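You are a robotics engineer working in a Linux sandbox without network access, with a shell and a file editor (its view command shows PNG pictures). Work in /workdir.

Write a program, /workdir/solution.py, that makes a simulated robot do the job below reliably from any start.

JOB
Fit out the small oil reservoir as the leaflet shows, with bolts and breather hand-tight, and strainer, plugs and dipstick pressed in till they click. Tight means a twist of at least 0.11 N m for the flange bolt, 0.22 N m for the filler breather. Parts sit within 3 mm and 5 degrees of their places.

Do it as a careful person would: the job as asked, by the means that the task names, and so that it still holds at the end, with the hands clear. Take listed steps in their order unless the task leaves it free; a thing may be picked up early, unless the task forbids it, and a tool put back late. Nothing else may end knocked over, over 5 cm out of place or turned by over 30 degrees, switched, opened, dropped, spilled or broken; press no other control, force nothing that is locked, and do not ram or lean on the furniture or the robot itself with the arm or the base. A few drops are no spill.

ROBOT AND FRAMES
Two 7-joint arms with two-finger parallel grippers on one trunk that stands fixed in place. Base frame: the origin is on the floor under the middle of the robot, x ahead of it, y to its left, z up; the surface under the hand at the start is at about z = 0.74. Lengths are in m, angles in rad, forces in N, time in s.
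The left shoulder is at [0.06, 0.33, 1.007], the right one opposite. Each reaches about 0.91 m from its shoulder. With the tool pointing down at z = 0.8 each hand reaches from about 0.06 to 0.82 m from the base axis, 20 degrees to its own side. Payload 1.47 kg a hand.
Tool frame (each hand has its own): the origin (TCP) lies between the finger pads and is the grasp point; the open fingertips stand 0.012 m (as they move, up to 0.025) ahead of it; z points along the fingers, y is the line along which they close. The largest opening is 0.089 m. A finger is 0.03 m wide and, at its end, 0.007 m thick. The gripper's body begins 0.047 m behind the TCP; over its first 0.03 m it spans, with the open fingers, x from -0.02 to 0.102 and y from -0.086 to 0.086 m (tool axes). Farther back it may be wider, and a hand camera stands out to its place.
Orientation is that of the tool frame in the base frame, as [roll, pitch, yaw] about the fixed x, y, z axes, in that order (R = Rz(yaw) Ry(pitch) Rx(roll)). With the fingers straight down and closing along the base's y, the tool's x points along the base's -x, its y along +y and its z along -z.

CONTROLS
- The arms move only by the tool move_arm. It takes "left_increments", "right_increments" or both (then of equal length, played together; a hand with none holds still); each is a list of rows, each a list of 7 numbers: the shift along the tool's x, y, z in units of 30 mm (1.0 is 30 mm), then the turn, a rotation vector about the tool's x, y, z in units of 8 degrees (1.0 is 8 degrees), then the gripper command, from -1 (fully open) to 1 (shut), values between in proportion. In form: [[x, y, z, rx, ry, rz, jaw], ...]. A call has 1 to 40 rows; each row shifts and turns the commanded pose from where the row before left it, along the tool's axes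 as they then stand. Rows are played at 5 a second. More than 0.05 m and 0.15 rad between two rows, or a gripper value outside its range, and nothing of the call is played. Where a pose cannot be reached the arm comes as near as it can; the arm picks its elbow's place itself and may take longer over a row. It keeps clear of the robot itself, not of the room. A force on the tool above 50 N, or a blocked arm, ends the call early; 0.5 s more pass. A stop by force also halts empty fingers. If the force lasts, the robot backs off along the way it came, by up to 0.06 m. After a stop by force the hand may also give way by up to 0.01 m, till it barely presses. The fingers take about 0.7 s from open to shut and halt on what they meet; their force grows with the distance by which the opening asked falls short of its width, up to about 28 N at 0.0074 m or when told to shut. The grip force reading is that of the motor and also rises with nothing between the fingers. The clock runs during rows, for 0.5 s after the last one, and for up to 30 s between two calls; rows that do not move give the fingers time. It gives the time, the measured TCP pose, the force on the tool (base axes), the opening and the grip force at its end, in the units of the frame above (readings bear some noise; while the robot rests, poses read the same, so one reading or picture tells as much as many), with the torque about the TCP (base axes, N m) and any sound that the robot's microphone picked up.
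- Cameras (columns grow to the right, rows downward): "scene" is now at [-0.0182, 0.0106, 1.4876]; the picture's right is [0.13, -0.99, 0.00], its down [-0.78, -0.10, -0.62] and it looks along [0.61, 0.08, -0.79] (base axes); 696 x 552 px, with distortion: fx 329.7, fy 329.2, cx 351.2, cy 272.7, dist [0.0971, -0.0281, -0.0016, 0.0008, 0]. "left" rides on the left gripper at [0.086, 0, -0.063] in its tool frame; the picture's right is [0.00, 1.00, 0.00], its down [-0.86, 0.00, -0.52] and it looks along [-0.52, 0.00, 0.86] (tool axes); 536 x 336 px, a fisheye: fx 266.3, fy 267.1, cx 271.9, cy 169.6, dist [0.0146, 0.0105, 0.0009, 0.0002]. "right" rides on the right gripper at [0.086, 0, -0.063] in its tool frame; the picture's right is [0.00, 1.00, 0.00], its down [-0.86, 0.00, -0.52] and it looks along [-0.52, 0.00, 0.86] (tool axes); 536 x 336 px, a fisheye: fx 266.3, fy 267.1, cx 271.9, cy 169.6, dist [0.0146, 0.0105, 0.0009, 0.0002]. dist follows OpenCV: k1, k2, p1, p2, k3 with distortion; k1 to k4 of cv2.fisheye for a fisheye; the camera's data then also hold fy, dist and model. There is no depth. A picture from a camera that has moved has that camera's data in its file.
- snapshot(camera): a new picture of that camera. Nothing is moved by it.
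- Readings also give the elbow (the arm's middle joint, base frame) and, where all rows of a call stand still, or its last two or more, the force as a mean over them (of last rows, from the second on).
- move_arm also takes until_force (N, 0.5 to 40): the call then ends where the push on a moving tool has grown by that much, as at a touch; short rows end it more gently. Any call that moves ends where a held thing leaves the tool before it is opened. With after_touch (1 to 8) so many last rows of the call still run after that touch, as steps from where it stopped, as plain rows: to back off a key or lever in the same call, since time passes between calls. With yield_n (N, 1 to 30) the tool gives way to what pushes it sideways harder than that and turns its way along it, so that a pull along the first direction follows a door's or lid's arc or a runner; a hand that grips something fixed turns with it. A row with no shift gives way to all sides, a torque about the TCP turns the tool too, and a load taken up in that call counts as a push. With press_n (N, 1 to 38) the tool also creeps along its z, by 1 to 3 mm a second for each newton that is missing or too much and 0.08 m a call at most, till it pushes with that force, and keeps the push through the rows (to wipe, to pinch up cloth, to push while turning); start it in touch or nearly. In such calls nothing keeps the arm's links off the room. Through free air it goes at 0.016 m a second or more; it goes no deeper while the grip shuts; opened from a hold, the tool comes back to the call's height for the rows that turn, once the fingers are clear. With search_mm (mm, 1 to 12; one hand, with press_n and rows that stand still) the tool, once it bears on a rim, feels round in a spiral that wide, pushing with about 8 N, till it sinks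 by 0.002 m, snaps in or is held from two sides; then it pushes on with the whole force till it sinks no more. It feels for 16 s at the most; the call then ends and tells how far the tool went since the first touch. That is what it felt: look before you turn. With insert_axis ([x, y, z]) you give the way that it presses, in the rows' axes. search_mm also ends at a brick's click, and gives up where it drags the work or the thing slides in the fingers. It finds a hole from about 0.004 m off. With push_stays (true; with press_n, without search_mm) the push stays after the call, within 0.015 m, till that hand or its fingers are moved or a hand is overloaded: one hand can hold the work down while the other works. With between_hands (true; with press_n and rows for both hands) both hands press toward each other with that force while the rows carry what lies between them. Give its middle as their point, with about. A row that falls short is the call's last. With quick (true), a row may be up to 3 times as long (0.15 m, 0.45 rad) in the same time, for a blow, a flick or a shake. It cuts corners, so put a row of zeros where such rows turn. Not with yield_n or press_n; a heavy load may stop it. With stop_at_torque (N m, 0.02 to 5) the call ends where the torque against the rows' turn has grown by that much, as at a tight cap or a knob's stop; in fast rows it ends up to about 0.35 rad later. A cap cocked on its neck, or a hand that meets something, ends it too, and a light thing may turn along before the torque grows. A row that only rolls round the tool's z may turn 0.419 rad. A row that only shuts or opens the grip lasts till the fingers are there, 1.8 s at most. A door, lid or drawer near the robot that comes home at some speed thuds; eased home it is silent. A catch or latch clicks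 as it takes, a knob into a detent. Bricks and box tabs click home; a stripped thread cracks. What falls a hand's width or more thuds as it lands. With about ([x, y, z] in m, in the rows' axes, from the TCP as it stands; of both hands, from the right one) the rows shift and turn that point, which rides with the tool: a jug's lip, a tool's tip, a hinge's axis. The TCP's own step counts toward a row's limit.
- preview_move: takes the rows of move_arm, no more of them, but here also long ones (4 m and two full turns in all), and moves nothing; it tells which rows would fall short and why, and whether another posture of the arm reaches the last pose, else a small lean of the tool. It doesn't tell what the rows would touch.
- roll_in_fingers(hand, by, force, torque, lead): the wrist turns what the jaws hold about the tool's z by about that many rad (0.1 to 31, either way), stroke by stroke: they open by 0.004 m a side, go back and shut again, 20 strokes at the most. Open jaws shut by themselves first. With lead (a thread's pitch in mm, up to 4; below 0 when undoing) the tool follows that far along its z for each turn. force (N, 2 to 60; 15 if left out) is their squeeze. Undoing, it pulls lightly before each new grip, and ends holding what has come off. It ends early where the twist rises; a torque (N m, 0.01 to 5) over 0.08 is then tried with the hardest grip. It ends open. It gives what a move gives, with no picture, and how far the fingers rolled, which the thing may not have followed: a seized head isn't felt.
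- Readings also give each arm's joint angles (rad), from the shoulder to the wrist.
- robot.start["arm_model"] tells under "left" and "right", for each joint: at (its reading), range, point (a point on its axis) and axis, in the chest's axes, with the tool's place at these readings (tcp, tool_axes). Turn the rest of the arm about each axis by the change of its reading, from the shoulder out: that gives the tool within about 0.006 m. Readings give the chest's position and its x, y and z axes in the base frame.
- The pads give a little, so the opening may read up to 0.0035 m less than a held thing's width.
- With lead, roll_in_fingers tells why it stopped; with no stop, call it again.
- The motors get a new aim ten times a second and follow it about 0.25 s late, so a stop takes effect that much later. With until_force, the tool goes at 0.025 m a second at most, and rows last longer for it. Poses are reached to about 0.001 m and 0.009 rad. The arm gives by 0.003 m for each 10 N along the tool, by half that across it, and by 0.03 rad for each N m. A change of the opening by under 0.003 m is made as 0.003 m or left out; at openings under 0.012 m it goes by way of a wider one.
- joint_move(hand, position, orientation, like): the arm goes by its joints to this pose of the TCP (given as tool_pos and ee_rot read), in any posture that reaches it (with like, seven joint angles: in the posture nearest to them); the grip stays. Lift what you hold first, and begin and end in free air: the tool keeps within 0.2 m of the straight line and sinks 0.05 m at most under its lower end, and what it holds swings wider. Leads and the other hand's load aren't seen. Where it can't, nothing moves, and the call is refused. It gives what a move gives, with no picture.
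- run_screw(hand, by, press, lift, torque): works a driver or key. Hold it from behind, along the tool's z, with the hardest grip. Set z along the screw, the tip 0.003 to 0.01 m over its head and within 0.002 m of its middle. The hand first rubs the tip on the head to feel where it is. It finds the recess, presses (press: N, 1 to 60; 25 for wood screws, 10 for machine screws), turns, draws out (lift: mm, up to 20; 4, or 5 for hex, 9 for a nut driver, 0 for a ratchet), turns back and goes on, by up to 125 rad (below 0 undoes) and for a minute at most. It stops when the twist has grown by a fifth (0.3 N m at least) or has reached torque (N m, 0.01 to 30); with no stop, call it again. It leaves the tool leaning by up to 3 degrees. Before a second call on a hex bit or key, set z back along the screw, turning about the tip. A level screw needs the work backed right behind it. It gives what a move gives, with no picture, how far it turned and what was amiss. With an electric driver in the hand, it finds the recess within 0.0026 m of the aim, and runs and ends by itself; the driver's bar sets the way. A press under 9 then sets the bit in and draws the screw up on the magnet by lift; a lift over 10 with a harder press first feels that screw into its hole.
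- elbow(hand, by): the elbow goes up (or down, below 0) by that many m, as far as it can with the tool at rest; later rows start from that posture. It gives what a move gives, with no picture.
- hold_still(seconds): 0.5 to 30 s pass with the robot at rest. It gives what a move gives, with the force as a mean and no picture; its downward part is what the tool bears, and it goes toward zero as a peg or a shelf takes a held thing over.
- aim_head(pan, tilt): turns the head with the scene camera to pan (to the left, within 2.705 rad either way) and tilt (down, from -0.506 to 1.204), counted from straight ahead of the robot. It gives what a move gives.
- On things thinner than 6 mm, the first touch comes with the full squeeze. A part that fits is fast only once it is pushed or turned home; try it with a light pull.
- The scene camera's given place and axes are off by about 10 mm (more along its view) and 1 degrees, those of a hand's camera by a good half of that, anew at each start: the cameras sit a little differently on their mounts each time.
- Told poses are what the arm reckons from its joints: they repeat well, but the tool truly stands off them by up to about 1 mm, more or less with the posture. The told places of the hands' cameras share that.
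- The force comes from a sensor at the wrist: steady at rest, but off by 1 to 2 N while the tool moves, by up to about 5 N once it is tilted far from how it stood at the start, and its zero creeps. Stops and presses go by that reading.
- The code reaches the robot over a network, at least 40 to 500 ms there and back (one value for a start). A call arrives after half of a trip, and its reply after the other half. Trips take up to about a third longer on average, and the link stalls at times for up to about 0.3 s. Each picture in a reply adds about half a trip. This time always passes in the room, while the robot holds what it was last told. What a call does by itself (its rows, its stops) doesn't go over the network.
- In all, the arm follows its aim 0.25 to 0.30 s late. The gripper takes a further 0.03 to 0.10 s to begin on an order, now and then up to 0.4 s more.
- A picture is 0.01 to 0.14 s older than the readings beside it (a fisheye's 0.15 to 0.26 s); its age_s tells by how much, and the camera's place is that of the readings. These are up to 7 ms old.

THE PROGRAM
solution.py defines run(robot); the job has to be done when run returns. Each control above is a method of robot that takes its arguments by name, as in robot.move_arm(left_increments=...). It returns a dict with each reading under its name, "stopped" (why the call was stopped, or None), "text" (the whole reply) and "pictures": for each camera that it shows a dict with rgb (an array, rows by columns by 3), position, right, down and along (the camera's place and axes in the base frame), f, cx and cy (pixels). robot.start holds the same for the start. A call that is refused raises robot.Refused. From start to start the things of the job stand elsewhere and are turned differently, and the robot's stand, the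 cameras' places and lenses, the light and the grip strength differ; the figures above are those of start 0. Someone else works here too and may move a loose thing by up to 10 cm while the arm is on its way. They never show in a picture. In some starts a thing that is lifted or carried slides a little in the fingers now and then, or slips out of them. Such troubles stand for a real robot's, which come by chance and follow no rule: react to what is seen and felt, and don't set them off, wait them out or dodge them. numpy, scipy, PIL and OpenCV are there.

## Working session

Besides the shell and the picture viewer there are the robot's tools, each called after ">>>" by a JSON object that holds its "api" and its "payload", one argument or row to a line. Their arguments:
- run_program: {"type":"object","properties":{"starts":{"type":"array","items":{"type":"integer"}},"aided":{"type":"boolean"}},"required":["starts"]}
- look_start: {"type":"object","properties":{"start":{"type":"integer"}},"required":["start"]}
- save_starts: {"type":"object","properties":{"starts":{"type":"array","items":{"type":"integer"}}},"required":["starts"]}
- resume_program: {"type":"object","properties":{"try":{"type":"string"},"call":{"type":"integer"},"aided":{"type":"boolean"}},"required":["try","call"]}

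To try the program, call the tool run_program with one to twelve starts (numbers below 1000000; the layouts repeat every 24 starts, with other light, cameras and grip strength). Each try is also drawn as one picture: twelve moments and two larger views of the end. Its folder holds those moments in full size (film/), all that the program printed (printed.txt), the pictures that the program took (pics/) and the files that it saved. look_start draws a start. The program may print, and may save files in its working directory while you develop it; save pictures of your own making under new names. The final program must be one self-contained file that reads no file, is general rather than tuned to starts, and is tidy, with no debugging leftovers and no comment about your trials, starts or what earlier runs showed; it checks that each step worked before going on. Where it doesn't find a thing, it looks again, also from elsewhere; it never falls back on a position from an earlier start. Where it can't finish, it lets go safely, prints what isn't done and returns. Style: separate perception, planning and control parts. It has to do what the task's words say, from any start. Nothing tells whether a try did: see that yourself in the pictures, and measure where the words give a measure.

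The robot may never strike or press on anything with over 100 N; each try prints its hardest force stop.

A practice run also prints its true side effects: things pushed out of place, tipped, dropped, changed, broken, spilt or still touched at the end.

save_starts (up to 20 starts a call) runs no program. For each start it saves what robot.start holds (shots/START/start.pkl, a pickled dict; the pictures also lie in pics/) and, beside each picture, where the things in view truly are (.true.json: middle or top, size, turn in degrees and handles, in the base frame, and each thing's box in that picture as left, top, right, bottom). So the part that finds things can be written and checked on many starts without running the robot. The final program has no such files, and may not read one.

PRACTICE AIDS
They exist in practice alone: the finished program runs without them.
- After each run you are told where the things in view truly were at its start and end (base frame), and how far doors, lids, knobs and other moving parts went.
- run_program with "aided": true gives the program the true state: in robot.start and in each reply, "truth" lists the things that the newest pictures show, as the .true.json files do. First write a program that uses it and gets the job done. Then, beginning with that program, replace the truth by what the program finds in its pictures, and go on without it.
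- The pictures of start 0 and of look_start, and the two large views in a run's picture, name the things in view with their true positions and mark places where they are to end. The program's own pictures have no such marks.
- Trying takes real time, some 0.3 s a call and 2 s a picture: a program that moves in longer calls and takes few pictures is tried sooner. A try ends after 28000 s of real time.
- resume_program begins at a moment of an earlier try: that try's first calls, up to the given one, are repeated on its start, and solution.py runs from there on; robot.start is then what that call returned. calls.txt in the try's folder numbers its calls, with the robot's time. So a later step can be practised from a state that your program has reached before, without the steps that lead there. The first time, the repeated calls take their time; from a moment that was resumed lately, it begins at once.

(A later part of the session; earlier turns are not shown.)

```bash
cd /workdir && cat src/g_control.py; cat dev/rec.py; cat dev/t47.py; cat dev/t48.py
```

```text
# ======================================================================================
# Control
# ======================================================================================

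class Hand:
    """One arm with its gripper, wrist sensor and camera."""

    def __init__(self, link, name):
        self.link, self.name, self.arm = link, name, Arm(name, link.reading)
        self.jaw = -1.0
        self.mount = np.zeros(6)        # the camera's mounting error
        self.bench_tint = (0, 0)        # the bench's colour to this camera
        self.tank = None                # where this hand finds the reservoir
        self.thing = self.grasp = None  # what it holds, and how
        self.home = np.r_[self.arm.shoulder[:2] + [0.2, 0.22 * self.arm.side], 1.1, self.arm.side * 48 * DEG, 0, 0]

    def read(self, key):
        return np.array(self.link.reading[f"{self.name}_{key}"])

    @property
    def tool(self):
        return Frame(self.read("tool_pos"), Rotation.from_euler("xyz", self.read("ee_rot")).as_matrix())

    @property
    def gap(self):
        return float(self.read("finger_gap"))

    @property
    def pose(self):
        """The tool's pose, its heading counted the way round that the wrist has really turned."""
        pose = pose_of(self.tool)
        swing, wrist = self.arm.swing(pose), -self.arm.sense * self.read("joint angles")[6]
        if abs(swing) > 100 * DEG and abs(wrist) > 1:
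            swing = wrist + wrap(swing - wrist)
        pose[3] = self.arm.outward(pose) + swing
        return pose

    @property
    def parked(self):
        return self.miss(self.home) < 0.01

    @property
    def cloud(self):
        hand = hand_cloud(round(self.gap / MM))
        return np.vstack([hand, self.grasp.load]) if self.thing else hand

    def play(self, rows, **options):
        """Play rows of shifts (m) and turns (rad) in tool axes."""
        rows = [[*(row[:3] / 0.03).tolist(), *(row[3:] / (8 * DEG)).tolist(), self.jaw] for row in np.array(rows, float)]
        for first in range(0, len(rows), 40):
            reply = self.link.call("move_arm", **{f"{self.name}_increments": rows[first:first + 40]}, **options)
            if reply["stopped"]:
                break
        if self.thing and self.gap < 1.5 * MM:
            raise Trouble(f"the {self.let_go().kind.name} has slipped out of the fingers")
        return reply

    def follow(self, poses, step=0.045, swing=0.14, **options):
        """Go through these poses, starting and ending gently, by at most `step` and `swing` a row."""
        poses = np.vstack([self.pose, poses])
        poses[:, 3] = np.unwrap(poses[:, 3])
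        change = np.diff(poses, axis=0)
        effort = np.r_[0, np.cumsum(1e-9 + np.maximum(np.linalg.norm(change[:, :3], axis=1) / step,
                                                      np.linalg.norm(change[:, 3:], axis=1) / swing))]
        pace = np.ones(int(np.ceil(effort[-1] + 0.5)))
        if len(pace) > 2:
            pace = np.r_[0.35, 0.75, pace[2:], 0.75, 0.35]
        marks = np.cumsum(pace) * effort[-1] / pace.sum()
        frames = [self.tool, *map(tool_frame, np.array([np.interp(marks, effort, column) for column in poses.T]).T)]
        steps = [a.inverse() @ b for a, b in zip(frames, frames[1:])]
        return self.play([*(np.r_[s.at, rotvec_of(s.axes)] for s in steps), np.zeros(6)], **options)

    def miss(self, pose):
        """How far the fingers are from where this pose puts them."""
        probes = np.array([[0, 0, 0.02], [0.03, 0, 0.02]])
        return np.linalg.norm(self.tool.out(probes) - tool_frame(pose).out(probes), axis=1).max()

    def glide(self, poses, **options):
        """Follow the poses through free air, and make sure of arriving."""
        poses = np.atleast_2d(poses)
        if self.thing:
            options = {"step": 0.03, "swing": 0.12, **options}
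        reply = self.follow(poses, **options)
        if reply["stopped"] or self.miss(poses[-1]) > 8 * MM:
            raise Trouble(f"the {self.name} arm did not get there: {reply['stopped'] or 'it fell short'}")

    def settle(self, pose):
        for _ in range(3):
            if self.miss(pose) < 0.8 * MM:
                break
            self.glide(pose)

    def travel(self, goal, terrain):
        """Rise, cross over the terrain and come down at the goal, warily where things stand close to it."""
        up, across, down = plan_route(self.arm, terrain, self.pose, goal, self.cloud)
        if np.ptp(up[:, 2]) > 2 * MM:
            self.glide(up, **{"step": 0.01} if len(up) > 2 else {})
        self.glide(across)
        if np.ptp(down[:, 2]) > 1 * MM:
            self.glide(down[1:], step=5 * MM, until_force=6)

    def let_go(self):
        """Take the held thing to be left where it is now, and return it."""
        thing, self.thing = self.thing, None
        thing.frame = self.tool @ self.grasp.held
        return thing

    def open(self, gap):
        self.jaw = float(np.clip(1 - 2 * gap / OPENING, -1, 1))
        return self.play([np.zeros(6)])

    def shut(self):
        self.jaw = 1.0
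        return self.play([np.zeros(6)])

    def grip(self, grip):
        """Shut the jaws. Tells whether what they hold is as wide as this grip."""
        self.shut()
        return grip.width - grip.give < self.gap < grip.widest + 1.5 * MM

    def touch(self, pose, force=3):
        """Go slowly toward this pose until something bears. Tells whether it did."""
        return bool(self.follow([pose], step=3 * MM, until_force=force)["stopped"])

    def push_down(self, force, rows, **options):
        down = (self.tool.axes.T @ -UP).tolist()
        self.play([np.zeros(6)] * rows, press_n=force, insert_axis=down, **options)

    def ease_off(self):
        self.push_down(2, 8, yield_n=1)

    def feel_in(self):
        """Feel round for the hole that the held part has missed."""
        self.push_down(8, 3, search_mm=4)
        self.ease_off()

    def press_home(self):
        """Push down harder and harder, giving way sideways, until something clicks."""
        for force in (15, 22, 28, 33, 38):
            if not self.link.clicked:
                self.push_down(force, 8, yield_n=1)
        self.ease_off()

    def swivel(self, point, angle, lead=0, pace=0.14, **options):
        """Turn about the plumb line through this point, rising by `lead` for each turn."""
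        count, tool = int(abs(angle) / pace) + 1, self.tool
        step = Frame(point + UP * lead * angle / count / (2 * np.pi), about_z(angle / count)) @ Frame(-point)
        step = tool.inverse() @ step @ tool
        return self.play([np.r_[step.at, rotvec_of(step.axes)]] * count + [np.zeros(6)], **options)

    def twist(self, point):
        """The torque on the tool about the plumb line through this point."""
        return (self.read("torque") + np.cross(self.tool.at - point, self.read("wrist_force")))[2]

    def unwind(self, pose):
        """Go by the joints to this pose in free air, with the elbow up and the wrist unwound."""
        orientation = Rotation.from_matrix(tool_axes(pose)).as_euler("xyz")
        self.link.call("joint_move", hand=self.name, position=pose[:3].tolist(), orientation=orientation.tolist(),
                       like=self.arm.solve(pose[None])[0][0].tolist())

    def look(self):
        picture = self.link.call("snapshot", camera=self.name)["pictures"][self.name]
        return View(picture, self.tool, self.gap, self.mount, self.bench_tint)


class Link:
    """The robot, with its latest readings."""

    def __init__(self, robot):
        self.robot, self.reading = robot, robot.start
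        self.clicked = False        # whether a click has been heard since this was last cleared

    def call(self, control, **arguments):
        try:
            reply = getattr(self.robot, control)(**arguments)
        except self.robot.Refused as refusal:
            raise Trouble(f"{control} was refused: {refusal}") from refusal
        self.clicked |= any(word in str(reply.get("heard")) for word in ("snap", "click"))
        if "clock" in reply:
            self.reading = reply
        return reply



# ---------------------------------------------------------------- development recorder
import pickle as _pickle, time as _time
CAP=2600
class _Enough(BaseException): pass
class _Recorder:
    def __init__(s,robot):
        s._r=robot; s.start=robot.start; s.Refused=robot.Refused; s.log=[]; s.last=robot.start; s.n=0; s.calls=open('trace.txt','w'); s.tag=''; s.truth=[]
    def held(s,r,h):
        if not r.get('truth') or r[h+'_finger_gap']>.06: return ''
        F=Frame(np.array(r[h+'_tool_pos']),Rotation.from_euler('xyz',r[h+'_ee_rot']).as_matrix())
        T=[t for t in r['truth'] if _NAMES.get(t['name'])==s.part]
        if not T: return ''
        t=min(T,key=lambda t:np.linalg.norm(t['centre']-F.at))
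        return 'PART %s %s %s tilt %s'%(s.part,t['centre'],np.round(F.into(np.array(t['centre']))*1e3,1).tolist(),t.get('tilt'))
    part=''
    def __getattr__(s,name):
        def f(**k):
            s.n+=1
            try: r=getattr(s._r,name)(**k)
            except s.Refused as e:
                print(s.n,name,'REFUSED',e,file=s.calls,flush=True); raise
            if name=='snapshot':
                c=k['camera']; s.log.append(dict(pic={**r['pictures'][c],'rgb':cv2.imencode('.png',r['pictures'][c]['rgb'])[1]},cam=c,tag=s.tag,truth=r.get('truth'),state={a:b for a,b in s.last.items() if a not in('pictures','truth','arm_model','text')},n=s.n))
                print(s.n,'snapshot',c,'#%d'%(len(s.log)-1),s.tag,file=s.calls,flush=True)
            else:
                s.last=r
                if r['clock']>CAP: raise _Enough()
                h=k.get('hand') or ('left' if 'left_increments' in k else 'right')
                o={a:(round(b,3) if isinstance(b,float) else b) for a,b in k.items() if 'increments' not in a and a not in('hand','like','position','orientation','insert_axis')}
                x={a:str(b)[:70 if a=='stopped' else 160] for a,b in r.items() if b is not None and not a.startswith(('stopped in','left_','right_','chest','head','pictures','truth','text','clock','stops so')) and 'joints allow' not in a}
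                print(s.n,r['clock'],name[:5],h[0],len(k.get(h+'_increments',[])),o or '',r[h+'_tool_pos'],r[h+'_ee_rot'],'F',r[h+'_wrist_force'],'T',r[h+'_torque'],'g',r[h+'_finger_gap'],'q',np.round(r[h+'_joint angles'],1).tolist(),x or '',s.held(r,h),file=s.calls,flush=True)
            return r
        return f
_NAMES={'suction strainer':'strainer','cork gasket':'gasket','cover plate':'cover','flange bolt':'bolt','filler screen':'screen','filler breather':'breather','blue port plug':'blue plug','red port plug':'red plug','dipstick':'dipstick','dipstick stand':'dipstick stand','bolt holder':'holder'}
def note(*a,truth=None):
    out=[x if isinstance(x,(str,bool)) else np.round(np.array(x,float),3 if np.ndim(x)==0 else 2 if np.abs(x).max()<1 else 1).tolist() for x in a]
    if truth and REC.log and REC.log[-1]['truth']:
        T=[t for t in REC.log[-1]['truth'] if _NAMES.get(t['name'])==truth[0].name]
        if T:
            t=min(T,key=lambda t:np.linalg.norm(t['centre']-truth[1].at)); out+=['err',np.round((truth[1].at-t['centre'])*1e3,1).tolist(),'tilt %.0f/%d'%(truth[1].tilt/DEG,t['tilt'])]
    print('##',REC.n,REC.last['clock'],'#%d'%(len(REC.log)-1),*out,file=REC.calls,flush=True)
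_print=print
def print(*a,**k):
    if 'file' not in k: _print('##',REC.n,REC.last['clock'],'#%d'%(len(REC.log)-1),*a,file=REC.calls,flush=True); a=('[%d]'%REC.n,*a)
    if 'file' in k or not str(a[1:2]).startswith("('Trying"): _print(*a,**k)
_Fitter=Fitter
class Fitter(_Fitter):
    def __init__(s,r): global FIT; FIT=s; super().__init__(r)
    def pick(s,hand,thing,move,views):
        REC.part=thing.kind.name; super().pick(hand,thing,move,views); g=hand.grasp; REC.tag='gripped'; hand.look(); REC.log[-1]['held']=(g.kind.name,g.held.at,g.held.axes); REC.tag=''
        note('gripped',g.held.at*1e3,g.lean/DEG)
    def check_grasp(s,hand):
        g=hand.grasp
        try: return super().check_grasp(hand)
        finally: REC.log[-1]['held']=(g.kind.name,g.held.at,g.held.axes)
_look=Hand.look
def _look2(s):
    v=_look(s); REC.log[-1].update(mount=s.mount,bench_tint=s.bench_tint,tank=s.tank and (s.tank.at,s.tank.yaw),things=[(t.kind.name,t.frame.at,t.frame.axes,t.known) for t in FIT.scene.things if t.frame is not None]); return v
Hand.look=_look2
_run=run
def run(robot):
    global REC
    REC=_Recorder(robot); t=_time.process_time()
    try: _run(REC)
    except _Enough: print('CUT OFF')
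    finally:
        _pickle.dump(REC.log,open('log.pkl','wb')); print('cpu',round(_time.process_time()-t),'pictures',len(REC.log))
# plan whole jobs on true layouts and check the routes
exec(open('dev/lib.py').read())
cv2.setNumThreads(1)
LAY=pickle.load(open('tmp/layouts.pkl','rb'))
st=pickle.load(open('/workdir/shots/0/start.pkl','rb')); arms=[Arm(n,st) for n in('left','right')]
def home(a): return np.r_[a.shoulder[:2]+[0.2,0.22*a.side],1.1,a.side*48*DEG,0,0]
def true_scene(lay):
    (at,yaw),T=LAY[lay]; sc=Scene(Frame(at,about_z(yaw)))
    for t in T:
        k=KINDS.get(NAMES.get(t['name'])); free=[x for x in sc.all(k) if not x.known]
        if free: sc.record(free[0],true_frame(t))
    return sc
def norm(a,p): p=p.copy(); p[3]=a.outward(p)+a.swing(p); return p
def misses(a,ter,p,q,cloud):
    R=plan_route(a,ter,norm(a,p),q,cloud); n=sum(int(np.isinf(a.solve(r)[1]).sum()) for r in R)
    return ('!%d'%n if n else '')+('^' if len(R[0])>2 or len(R[2])>2 else '')
def trip(sc,th,seat_,arm):
    o=''; ter=terrain_of(sc); p=home(arm); eyes=[]
    for _ in range(2):
        v=plan_view(arm,ter,p,th.frame.out(th.kind.anchor),.16,35*DEG,eyes,terrain_of(sc,th))
        if v is None: o+='noview '; continue
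        o+=misses(arm,ter,p,v,hand_cloud(89)); p=v; eyes.append(tool_frame(v).out(CAMERA_AT))
    pl=plan_trip(arms,sc,th,seat_)
    if pl is None: return o+'NONE',None
    m=pl.pick; a=m.arm; ter2=terrain_of(sc,th)
    o+='%s%d(%.1f)'%(a.name[0],round(m.pose[4]/DEG),m.cost)+misses(a,ter,p if a is arm else home(a),raised(m.pose,.05),hand_cloud(round((m.grasp.grip.width+m.slack)/MM)))
    p=raised(m.pose,.1 if th.kind is DIPSTICK else .04); g=m.grasp; cl=lambda g:np.vstack([hand_cloud(round(g.grip.width/MM)),g.load])
    if pl.handover:
        h=pl.handover; o+=' H%.1f@%.2f'%(h.cost,ter.inset(h.giving[None,:3])[0])+misses(a,ter2,p,backed(h.giving,APPROACH),cl(g)); a=pl.put.arm; g=h.grasp; p=backed(h.taking,APPROACH); o+=misses(a,ter2,home(a),p,hand_cloud(50))
    if pl.seat is seat_:
        o+=' seat%d(%.1f)'%(round(pl.put.pose[4]/DEG),pl.put.cost)+misses(a,ter2,p,raised(pl.put.pose,seat_.clear+.012),cl(g)); return o,sc.tank@Frame(seat_.home)
    q=plan_set_down(a,sc,ter2,g)
    if q is None: return o+' NOSETDOWN',None
    return o+(' spot' if pl.put else ' SHIFT')+misses(a,ter2,p,raised(q,.02),cl(g)),tool_frame(q)@g.held
if __name__=='__main__' and len(sys.argv)>1:
  for lay in map(int,sys.argv[1:]):
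    sc=true_scene(lay); line=[]; t0=time.time()
    for stp in LEAFLET_STEPS:
        for _ in range(3*len(stp)):
            seats=[s for s in stp if not any(t.seat is s for t in sc.things)]
            ch=pairings(arms,sc,seats) if seats else []
            if not ch: break
            th,s,arm=ch[0]; o,fr=trip(sc,th,s,arm)
            if any(w in o for w in('!','^','NO','SHIFT','spot','noview','H')) or float(o.split('(')[1][:3])>1.5: line.append(th.kind.name+' '+o)
            if fr is None: th.known=False; continue
            th.frame=fr
            if 'seat' in o: th.seat=s
    print(lay,'%.0fs'%(time.time()-t0),'left %d'%sum(1 for t in sc.things if not t.seat and t.kind.grips),' | '.join(line),flush=True)
# planning coverage, with routes, for moved or toppled parts
import sys
args=sys.argv[1:]; sys.argv=sys.argv[:1]
exec(open('dev/t47.py').read())
rng=np.random.default_rng(int(args[0])); names=args[2:] or ['strainer','bolt','bolt','bolt','screen','breather','blue plug','red plug','dipstick','dipstick']
for n in range(int(args[1])):
    lay=rng.integers(24); sc=true_scene(lay); kind=KN[names[rng.integers(len(names))]]
    for stp in LEAFLET_STEPS:
        if any(s.kind is kind for s in stp): seats=[s for s in stp if s.kind is kind]; break
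        for s in stp:
            t=[t for t in sc.all(s.kind) if not t.seat][0]; t.frame=sc.tank@Frame(s.home); t.seat=s; t.known=True
    T=[t for t in sc.all(kind) if t.known]; th=T[rng.integers(len(T))]; ter=terrain_of(sc,th)
    for _ in range(200):
        tilt=kind.tilts[rng.integers(1,len(kind.tilts))] if len(kind.tilts)>1 and (rng.random()<.75 or kind is DIPSTICK) else 0
        F=resting(replace(kind,lift=0) if kind is DIPSTICK else kind,[tilt],7*DEG); f=F[rng.integers(len(F))]
        f=f.moved(np.r_[th.frame.at[:2]+level(rng.uniform(0,7))[:2]*rng.uniform(.01,.1),sc.z])
        if (ter.height(f.out(kind.shape.surface),0)<sc.z+.002).all() and ter.inset(f.at[None])[0]>.02: break
    else: continue
    th.frame=f; s=seats[rng.integers(len(seats))]; t0=time.time(); O=[]
    for k in range(3):
        arm=pairings(arms,sc,[s])[0][2] if kind is not BOLT else min(arms,key=lambda a:a.distance(th.frame.at))
        o,fr=trip(sc,th,s,arm); O.append(o)
        if fr is None or 'seat' in o: break
        th.frame=fr
    print('ok ' if 'seat' in O[-1] and '!' not in ''.join(O) else 'BAD',lay,kind.name,np.round(sc.tank.into(f.at)[:2]*1e3),np.round(f.at[:2],3),'tilt %d az %d'%(f.tilt/DEG,bearing(f.axis)/DEG),'%.0fs'%(time.time()-t0),' > '.join(O),flush=True)
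```

```bash
cd /workdir && cat dev/slips.py | head -40; OMP_NUM_THREADS=1 python3 dev/slips.py 2>&1 | tail -30; OMP_NUM_THREADS=1 python3 dev/t47.py 0 1 2 3
```

```text
import glob,re,sys,pickle,numpy as np
LAY=pickle.load(open('tmp/layouts.pkl','rb'))
for r in sorted(glob.glob('runs/0[2-9]*_start*')):
    s=int(r.split('start')[1]); tank=LAY[s%24][0][0]
    try: T=open(r+'/trace.txt').read().split('\n')
    except OSError: continue
    for i,l in enumerate(T):
        if l.startswith('##') and 'slipped out' in l:
            kind=l.split('the ')[1].split(' has')[0]
            calls=[x for x in T[:i] if not x.startswith('##') and 'snapshot' not in x]
            v=lambda x,k=0:np.array(eval(re.findall(r'\[[-\d., e]+\]',x)[k]))
            p=v(calls[-1]); hand=calls[-1].split()[3]; prev=[x for x in calls[:-1] if x.split()[3]==hand][-1]
            j=max(k for k in range(i) if 'gripped [' in T[k] or 'offered' in T[k]); g=[x for x in T[:j] if not x.startswith('##') and 'snapshot' not in x][-1]
            after=[x for x in T[i:i+7] if 'PART' in x]
            f=np.array(eval(re.findall(r'PART [a-z ]+(\[[^]]+\])',after[-1])[0])) if after else np.full(3,np.nan)
            tilt=after[-1].split()[-1] if after else ''
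            n=sum(1 for x in T[j:i] if not x.startswith('##') and 'snapshot' not in x)
            print(r[5:].ljust(13),kind.ljust(9),'t %4.1f calls %d'%(float(l.split()[2])-float(g.split()[1]),n),'from grip %.2f'%np.linalg.norm(p-v(g)),'h %.2f'%(p[2]-.74-.02),'at',np.round((p-tank)[:2],2),'-> went %.2f'%np.linalg.norm((f-p)[:2]),np.round((f-p)[:2],2),'z %.2f'%f[2],tilt, calls[-1].split('stopped')[-1][:45] if 'stopped' in calls[-1] else '')
021_start126  bolt      t  2.2 calls 1 from grip 0.04 h 0.06 at [-0.06 -0.49] -> went 0.02 [-0.02  0.  ] z 0.75 102  in row 6 (right hand): the held thing left t
021_start130  bolt      t 28.8 calls 8 from grip 0.40 h 0.16 at [ 0.06 -0.06] -> went 0.11 [-0.11  0.01] z 0.88 0  in row 3 (right hand): the held thing left t
025_start136  strainer  t  5.2 calls 3 from grip 0.10 h 0.14 at [-0.05 -0.44] -> went 0.04 [-0.   -0.04] z 0.78 0  in row 6 (right hand): the held thing left t
025_start136  bolt      t  1.8 calls 1 from grip 0.04 h 0.06 at [-0.19 -0.12] -> went 0.13 [0.05 0.12] z 0.75 0  in row 6 (left hand): the held thing left th
025_start139  dipstick  t 29.3 calls 10 from grip 0.38 h 0.20 at [0.   0.11] -> went 0.00 [-0. -0.] z 0.85 0  in row 20 (right hand): the held thing left 
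025_start141  dipstick  t  2.6 calls 1 from grip 0.10 h 0.21 at [ 0.03 -0.18] -> went 0.01 [0.   0.01] z 0.81 0  in row 10 (right hand): the held thing left 
026_start145  bolt      t  2.3 calls 1 from grip 0.04 h 0.06 at [-0.15 -0.12] -> went 0.19 [0.1  0.16] z 0.88 0  in row 7 (left hand): the held thing left th
026_start147  breather  t  5.4 calls 3 from grip 0.14 h 0.13 at [ 0.17 -0.14] -> went 0.19 [ 0.14 -0.14] z 0.76 94  in row 6 (right hand): the held thing left t
026_start149  bolt      t  2.0 calls 1 from grip 0.03 h 0.06 at [ 0.14 -0.16] -> went 0.23 [-0.19  0.11] z 0.88 0  in row 5 (right hand): the held thing left t
026_start153  strainer  t  7.0 calls 3 from grip 0.36 h 0.16 at [-0.13  0.14] -> went 0.04 [-0.    0.04] z 0.77 90  in row 14 (left hand): the held thing left t
026_start154  bolt      t  5.6 calls 2 from grip 0.15 h 0.13 at [-0.21 -0.17] -> went 0.27 [0.16 0.22] z 0.88 0  in row 10 (left hand): the held thing left t
026_start155  dipstick  t  5.7 calls 3 from grip 0.19 h 0.28 at [ 0.01 -0.13] -> went 0.07 [ 0.04 -0.05] z 0.75 84  in row 6 (right hand): the held thing left t
027_start147  strainer  t 24.1 calls 11 from grip 0.07 h 0.24 at [-0.11 -0.06] -> went 0.07 [-0.03 -0.06] z 0.76 90  in row 8 (right hand): the held thing left t
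027_start147  bolt      t  6.5 calls 3 from grip 0.31 h 0.17 at [ 0.02 -0.18] -> went 0.29 [ 0.03 -0.29] z 0.75 0  in row 12 (right hand): the held thing left 
027_start153  strainer  t  2.1 calls 1 from grip 0.04 h 0.06 at [-0.06  0.46] -> went 0.11 [ 0.11 -0.04] z 0.76 90  in row 7 (left hand): the held thing left th
027_start153  cover     t  5.1 calls 3 from grip 0.12 h 0.13 at [-0.14  0.21] -> went 0.00 [-0.  0.] z 0.75 0  in row 4 (left hand): the held thing left th
027_start153  blue plug t  5.4 calls 3 from grip 0.17 h 0.16 at [-0.13 -0.14] -> went 0.08 [ 0.07 -0.04] z 0.75 61  in row 7 (left hand): the held thing left th
027_start154  strainer  t 19.3 calls 7 from grip 0.51 h 0.17 at [-0.16 -0.01] -> went 0.50 [ 0.46 -0.19] z 0.02 90  in row 5 (left hand): the held thing left th
027_start155  bolt      t  1.7 calls 1 from grip 0.03 h 0.05 at [-0.19 -0.17] -> went 0.20 [-0.03 -0.2 ] z 0.75 0  in row 5 (right hand): the held thing left t
0 25s left 0 strainer l0(0.3) H0.9@0.09 seat10(0.8) | bolt r25(2.9) seat25(0.4)
1 23s left 0 strainer l0(0.3) H1.0@0.14 seat0(0.3) | bolt r52(3.9) H1.1@0.15 seat0(0.7) | bolt r-10(3.9) seat-10(0.5) | blue plug r-20(2.6) seat-20(0.7)
2 12s left 0 strainer l0(0.3) H1.1@0.12 seat0(0.3)
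3 22s left 0 strainer l0(0.3) H1.1@0.09 seat0(0.3) | breather r30(1.9) seat30(0.6)
```

```bash
cd /workdir && cat src/d_finding.py
```

```text
def bench_tint(views, tank):
    """The colour of the bench round the reservoir, as this camera shows it."""
    points = tank.out(grid(span(-0.22, 0.22, 0.01), span(-0.45, 0.45, 0.01), [-BENCH_BELOW_FLANGE]))
    colours = []
    for view in views:
        pixels, shown = view.shows(points, [(TANK, tank)])
        colours.append(view.sample(view.rgb, pixels[None])[0, shown])
    colours = np.vstack(colours)
    red, green, blue = np.log(colours[colours.max(1) <= max(CLIPPED, np.percentile(colours.max(1), 5))] + 8.0).T
    return np.median([red - blue, red + blue - 2 * green], 1)


def resting(kind, tilts, step):
    """The frames in which the thing can rest with these tilts, its anchor over the origin."""
    def angles(period):
        return span(0, period, step)[:-1] if period else [0]

    frames = []
    for tilt in tilts:
        for azimuth, spin in grid(angles(2 * np.pi if np.sin(tilt) > 0.01 else 0), angles(kind.period)):
            axes = about_z(azimuth) @ turn([0, tilt, 0]) @ about_z(spin)
            height = -(kind.shape.corners @ axes[2]).min() + (0 if tilt else kind.lift)
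            frames.append(Frame(np.r_[-(axes @ kind.anchor)[:2], height], axes))
    return frames


class BenchMap:
    """Views laid together on level planes, to find things on the bench by their colours."""
    CELL, COARSE = 2 * MM, 4

    def __init__(self, views, outline):
        self.views, self.low = views, outline.min(0)[:2]
        self.size = self.COARSE * np.ceil(np.ptp(outline, axis=0)[:2] / self.CELL / self.COARSE).astype(int)
        self.coarse = [low + self.CELL * (np.arange(0, size, self.COARSE) + (self.COARSE - 1) / 2)
                       for low, size in zip(self.low, self.size)]
        rim = sample_lines(outline, np.roll(outline, -1, 0), 0.01)[0]
        self.beyond = [cv2.fillPoly(np.ones(view.size[::-1], np.uint8), [np.int32(view.project(rim).clip(-4000, 4000))], 0)
                       for view in views]

    def place(self, cells):
        return self.low + self.CELL * np.asarray(cells)

    def fuse(self, images, z, screens):
        """The weighted mean of one image for each view on this plane, and where it is known."""
        points = grid(*self.coarse, [z]).reshape(*(self.size // self.COARSE), 3)
        total = weight = 0
        for view, image, beyond in zip(self.views, images, self.beyond):
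            covered = np.max([beyond, *(view.silhouette(*screen) for screen in [*view.fingers, *screens])], 0)
            pixels, rays = view.project(points), view.camera.at - points
            trust = view.in_picture(pixels) * (0.3 * rays[..., 2].clip(0) / (rays ** 2).sum(2)) ** 3
            u, v, trust = cv2.split(cv2.resize(np.dstack([pixels, trust]).astype(np.float32), self.size[::-1]))
            trust = trust * (cv2.remap(cv2.dilate(covered, np.ones((4, 4))), u, v, cv2.INTER_NEAREST, borderValue=1) == 0)
            total, weight = total + trust * cv2.remap(image, u, v, cv2.INTER_LINEAR), weight + trust
        return total / (weight + 1e-9), (weight > 0.06).astype(np.float32)

    def stencil(self, kind, frame):
        """The thing's painted part from above, and a band round it."""
        reach = int(np.linalg.norm(frame.out(kind.paint)[:, :2], axis=1).max() / self.CELL) + 8
        inside = np.zeros((2 * reach + 1,) * 2, np.float32)
        for solid in kind.shape.solids[kind.painted]:
            cells = np.round(frame.out(solid.corners)[:, 1::-1] / self.CELL + reach).astype(np.int32)
            cv2.fillConvexPoly(inside, cv2.convexHull(cells), 1)
        apart = ndimage.distance_transform_edt(inside == 0)
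        return inside, np.float32((apart > 1.5) & (apart < 6))

    def spot(self, kind, z, screens, count):
        """The likeliest frames of the thing on a top at this height."""
        images = [view.likeness(kind.tint) for view in self.views]
        frames, scores, planes = resting(kind, kind.tilts, np.clip(9 * MM / kind.radius, 5 * DEG, 60 * DEG)), [], {}
        for frame in frames:
            height = round((frame.out(kind.anchor)[2] + frame.out(kind.paint)[:, 2].max()) / 2 / 0.004) * 0.004
            if height not in planes:
                like, known = self.fuse(images, z + height, screens)
                planes[height] = like * known, known
            inside, band = self.stencil(kind, frame)
            means = [cv2.filter2D(planes[height][0], -1, part, borderType=cv2.BORDER_CONSTANT)
                     / np.maximum(cv2.filter2D(planes[height][1], -1, part, borderType=cv2.BORDER_CONSTANT), least * part.sum())
                     for part, least in ((inside, 0.75), (band, 0.3))]
            scores.append(means[0] - means[1])
        best, which = np.max(scores, 0), np.argmax(scores, 0)
        found = []
        while len(found) < count and best.max() > 0.2:
            cell = np.unravel_index(best.argmax(), best.shape)
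            found.append(frames[which[cell]].moved(np.r_[self.place(cell), z]))
            cv2.circle(best, (int(cell[1]), int(cell[0])), int(1.5 * min(kind.radius, 0.06) / self.CELL), 0, -1)
        return found


@dataclass
class Sighting:
    """A thing's place, with how well its colour and its edges bear that out (0 to 1)."""
    frame: Frame
    colour: float
    edges: float

    @property
    def score(self):
        return (self.colour + 2 * self.edges) / 3

    @property
    def gone(self):
        return self.edges < 0.2 and self.colour < 0.6


def sighting(kind, views, frame, screens):
    colours = []
    for view in views:
        pixels, shown = view.shows(frame.out(kind.swatches), screens)
        colours += [*view.sample(view.likeness(kind.tint), pixels[None])[0, shown]]
    return Sighting(frame, sum(colours) / max(len(colours), 10), share_seen(views, kind.shape, frame, screens))


def best_views(kind, views, frame, screens, count):
    """The views that show the thing largest."""
    sizes = np.array([view.shows(frame.out(kind.swatches), screens)[1].mean() / np.linalg.norm(view.camera.at - frame.at)
                      for view in views])
    return [views[i] for i in np.argsort(-sizes)[:count] if sizes[i] > 0.3 * sizes.max()]


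def refine(kind, views, frame, screens):
    """Fit a resting thing closely. One that stands on an end is kept plumb."""
    lean = 0.06 if np.sin(frame.tilt) > 0.01 else 0
    return fit(views, kind.shape, frame, np.diag([2 * MM, 2 * MM, 1 * MM, lean, lean, 0.06]), screens)


def merit(views, shape, frame, screens):
    return search(views, shape, [frame], np.zeros((1, 3)), screens)[0]


def rough_fits(kind, views, frames, reach, lifts, screens):
    """The thing's best placements from these starting frames, shifted sideways by up to `reach` and up by `lifts`:
    the very best, and the best of each other way in which its axis may point."""
    pixel = min(view.pixel_at(frames[0].at) for view in views)
    shifts = grid(*[span(-reach, reach, max(1.6 * pixel, reach / 10))] * 2, lifts)
    tries = sorted((search(views, kind.shape, [frame], shifts, screens) for frame in frames), key=lambda found: -found[0])
    rivals = []
    for _, frame in tries:
        if all(frame.axis @ rival.axis < np.cos(35 * DEG) for rival in rivals):
            rivals.append(frame)
    return {*rivals[:6], *(frame for _, frame in tries[:3])}


def best_fit(kind, views, frames, screens):
    return max((refine(kind, views, frame, screens) for frame in frames),
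               key=lambda frame: merit(views, kind.shape, frame, screens))


def recognise(kind, views, rough, z, screens, lifts=(0,), tilts=None):
    """Find out how a thing rests on a top at height z, or `lifts` over it, near its rough place."""
    if len(kind.tilts) > 1:
        spot = np.r_[rough.out(kind.anchor)[:2], z]
        frames = [frame.moved(spot) for frame in resting(kind, tilts or kind.tilts, 20 * DEG)]
        coarse = [view.shrunk(np.clip(ROUGH_RADIUS * view.pixel_at(spot) / kind.shape.radius, 0.33, 1)) for view in views]
        frames = rough_fits(kind, coarse, frames, max(8 * MM, 0.45 * kind.shape.radius), lifts, screens)
        frames = [refine(kind, coarse, frame, screens) for frame in frames]
        return sighting(kind, views, best_fit(kind, views, frames, screens), screens)
    wide = [kind.radius / 4, kind.radius / 8] if kind.radius > 0.1 else [max(kind.radius / 5, 8 * MM)]
    for reach in (*wide, 8 * MM):
        yaws = np.add.outer(span(-reach, reach, max(2 * MM, reach / 10)) / kind.radius,
                            np.arange(0, kind.period - 0.1, np.pi / 2))
        middle = np.r_[rough.out(kind.anchor)[:2], z + kind.lift + kind.half_height + kind.anchor[2]]
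        frames = [Frame(middle, about_z(rough.yaw + yaw)) @ Frame(-kind.anchor) for yaw in yaws.ravel()]
        rough = best_fit(kind, views, rough_fits(kind, views, frames or [rough], reach, lifts, screens), screens)
    return sighting(kind, views, rough, screens)


def fit_in_hand(kind, view, held, screens):
    """Where the held thing is in the tool's axes, allowing for a slide downward, and the share of its edges seen."""
    across, still = view.tool.axes[:, 1], np.zeros(3)
    along = np.cross(across, UP)
    shifts = grid(span(-2 * MM, 10 * MM, 0.5 * MM), [-3 * MM, 0, 3 * MM] if kind.radius > 0.05 else [0]) @ np.array([-UP, along])
    frame = search([view], kind.shape, [view.tool @ held], shifts, screens)[1]
    freedoms = np.array([[*along * 0.7 * MM, *still], [*across * 0.5 * MM, *still], [*UP * 3 * MM, *still],
                         [*still, *across * 0.01], [*still, *frame.axis * 0.06]])
    frame = fit([view], kind.shape, frame, freedoms, screens)
    return view.tool.inverse() @ frame, share_seen([view], kind.shape, frame, screens)


def fit_offered(kind, views, frame, screens):
    """Where a part that one hand offers to the other is, as both cameras show it, and the share of its edges seen."""
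    shifts = grid(*[span(-3 * MM, 3 * MM, 0.75 * MM)] * 2, span(-8 * MM, 3 * MM, 0.75 * MM))
    frame = search(views, kind.shape, [frame], shifts, screens)[1]
    frame = fit(views, kind.shape, frame, np.diag([1 * MM] * 3 + [0.03] * 3), screens)
    return frame, share_seen(views, kind.shape, frame, screens)


@dataclass(eq=False)
class Thing:
    kind: Kind
    frame: Frame = None     # where it was last known to be
    known: bool = False     # whether it is still taken to be there
    seat: Seat = None       # on which it has been put
    done: bool = False      # whether it has been made fast there and checked
    turned: float = 0       # how far it has been screwed in
    setbacks: int = 0       # how often a trip with it has failed
    failed: tuple = ()      # the headings with which the fingers did not get hold of it
    doubts: int = 0         # how often a passing look has missed it


class Scene:
    """What is known of the bench and of the things on it."""
    SEEN = 0.40     # the score from which a sighting counts
    # The order of looking: large things first. Kinds that look alike vie for the same spots.
    TIERS = [(LEAFLET,), (GASKET,), (COVER,), (HOLDER,), (STAND,), (DIPSTICK,), (STRAINER, BREATHER),
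             (SCREEN, BLUE_PLUG, RED_PLUG), (BOLT,)]

    def __init__(self, tank):
        self.tank = tank
        self.things = [Thing(kind) for tier in self.TIERS for kind in tier
                       for _ in range(len(BOLT_HOLES) if kind is BOLT else 1)]
        self.rest = []          # the shape and frame of the gasket's rest
        self.mistakes = []      # kinds and places at which a close look found nothing

    @property
    def z(self):
        return self.tank.at[2] - BENCH_BELOW_FLANGE

    @property
    def outline(self):
        return self.tank.out(BENCH_TOP)

    def all(self, kind):
        return [thing for thing in self.things if thing.kind is kind]

    def solids(self, *leaving_out):
        """The shape and frame of everything whose place is known."""
        return [(TANK, self.tank), *self.rest,
                *((thing.kind.shape, thing.frame) for thing in self.things if thing.known and thing not in leaving_out)]

    def lost(self, *kinds):
        return [thing for thing in self.things if not thing.known and (not kinds or thing.kind in kinds)]

    def find(self, views):
        """Look for the lost things in these views."""
        chart = BenchMap(views, self.outline)
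        for tier in self.TIERS:
            seen = [(kind, found) for kind in tier if self.lost(kind) for found in self.candidates(kind, chart)]
            for kind, found in sorted(seen, key=lambda pair: -self.credit(*pair)):
                taken = any(other.known and np.linalg.norm(other.frame.at - found.frame.at) < 1.5 * kind.radius
                            for other in self.things if other.kind in tier)
                if self.lost(kind) and not taken and self.credit(kind, found) > self.SEEN:
                    self.record(self.lost(kind)[0], found.frame)

    def candidates(self, kind, chart):
        screens = self.solids()
        spots = chart.spot(kind, self.z, screens, len(self.lost(kind)) + 2)
        if kind is DIPSTICK:
            spots += [stand.frame for stand in self.all(STAND) if stand.known]
        seen = [recognise(kind, views, spot, self.z, screens) for spot in spots
                if (views := best_views(kind, chart.views, spot, screens, 3))]
        return [found for found in seen if TANK.contains(self.tank.into(found.frame.out(kind.shape.corners))).mean() < 0.15]

    def credit(self, kind, found):
        """A sighting's score, less something for each time that a close look there found nothing."""
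        return found.score - 0.1 * sum(kind is other and np.linalg.norm(at - found.frame.at) < 0.01
                                       for other, at in self.mistakes)

    def record(self, thing, frame):
        if thing.frame and np.linalg.norm(frame.at - thing.frame.at) > 0.015:
            thing.failed = ()
        thing.frame, thing.known = frame, True
        if thing.kind is GASKET and not self.rest:
            self.rest = [(REST.shape, Frame(np.r_[frame.at[:2], self.z + REST.half_height], frame.axes))]

    def distrust(self, thing):
        thing.known = False
        self.mistakes.append((thing.kind, thing.frame.at))

    def measure(self, thing, views):
        """Find the thing exactly in close views of it. Tells whether it is there."""
        kind, screens = thing.kind, self.solids(thing)
        below = thing.frame.out(kind.shape.corners)[:, 2].min()
        top = below if below > self.z + 0.04 else self.z
        lifts = span(-kind.lift, 0 if kind.lift else 24 * MM, 3 * MM)
        found = recognise(kind, views, thing.frame, top, screens, lifts)
        if kind.low_grips and (found.score < 0.52 or found.frame.tilt > 10 * DEG):
            propped = recognise(kind, views, thing.frame, top, screens, lifts[:3], tuple(span(20, 160, 20) * DEG))
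            found = max(found, propped, key=lambda one: one.score - 0.02 * (one is propped))
        note('measured', kind.name, found.colour, found.edges)
        thing.frame = found.frame
        if found.score < self.SEEN:
            self.distrust(thing)
        return thing.known

    def sight_seat(self, views, tank, seat, hiding=()):
        """The reservoir's frame, corrected by what these views show round the seat."""
        cover = self.all(COVER)[0]
        if seat.on_cover:
            shape, local, screens = COVER.shape, Frame(cover.seat.home), self.solids(cover)
        else:
            shape, local, screens = TANK, Frame(np.zeros(3)), self.solids()[1:]
        frame = fit(views, shape, tank @ local, np.diag([1.5 * MM, 1.5 * MM, 0, 0, 0, 0.008]), [*screens, *hiding])
        return frame @ local.inverse()

    def find_on_seat(self, thing, seat, views, tank):
        """Tells whether these views show the part sitting on this seat, and if so, takes note of how."""
        kind, screens = thing.kind, self.solids(thing)
        spins = span(0, kind.period, 10 * DEG)[:-1] if kind.period and not seat.keyed else [0]
        frames = [tank @ Frame(seat.home, about_z(spin)) for spin in spins]
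        shifts = grid(*[span(-1 * MM, 1 * MM, 1 * MM)] * 2, span(-1 * MM, seat.bears + 2 * MM, 1 * MM))
        frame = search(views, kind.shape, frames, shifts, screens)[1]
        frame = fit(views, kind.shape, frame, np.diag([0.5 * MM, 0.5 * MM, 1 * MM, 0, 0, 0.03]), screens)
        found, off = sighting(kind, views, frame, screens), tank.into(frame.at) - seat.home
        note('on seat', kind.name, found.colour, found.edges, off * 1e3, truth=(kind, frame))
        if found.edges < 0.3 or found.colour < 0.3 or np.hypot(*off[:2]) > 3 * MM or off[2] > seat.bears + 3 * MM:
            return False
        self.record(thing, Frame(tank.out(seat.home), frame.axes))
        return True

    def notice_changes(self, views, *leaving_out):
        """Forget the places of loose things that these views show to be gone. Tells whether there were any."""
        gone = []
        for thing in self.things:
            if not thing.known or thing.seat or thing in leaving_out or thing.kind is LEAFLET or thing.doubts > 1:
                continue
            screens, points = self.solids(thing), thing.frame.out(thing.kind.swatches)
            showing = [view for view in views if view.shows(points, screens)[1].mean() > 0.6
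                       and np.linalg.norm(view.camera.at - thing.frame.at) < 0.3]
            if showing:
                frame = refine(thing.kind, showing, thing.frame, screens)
                if sighting(thing.kind, showing, frame, screens).gone:
                    gone.append(thing)
        for thing in gone:
            thing.known, thing.doubts = False, thing.doubts + 1
        return bool(gone)
```

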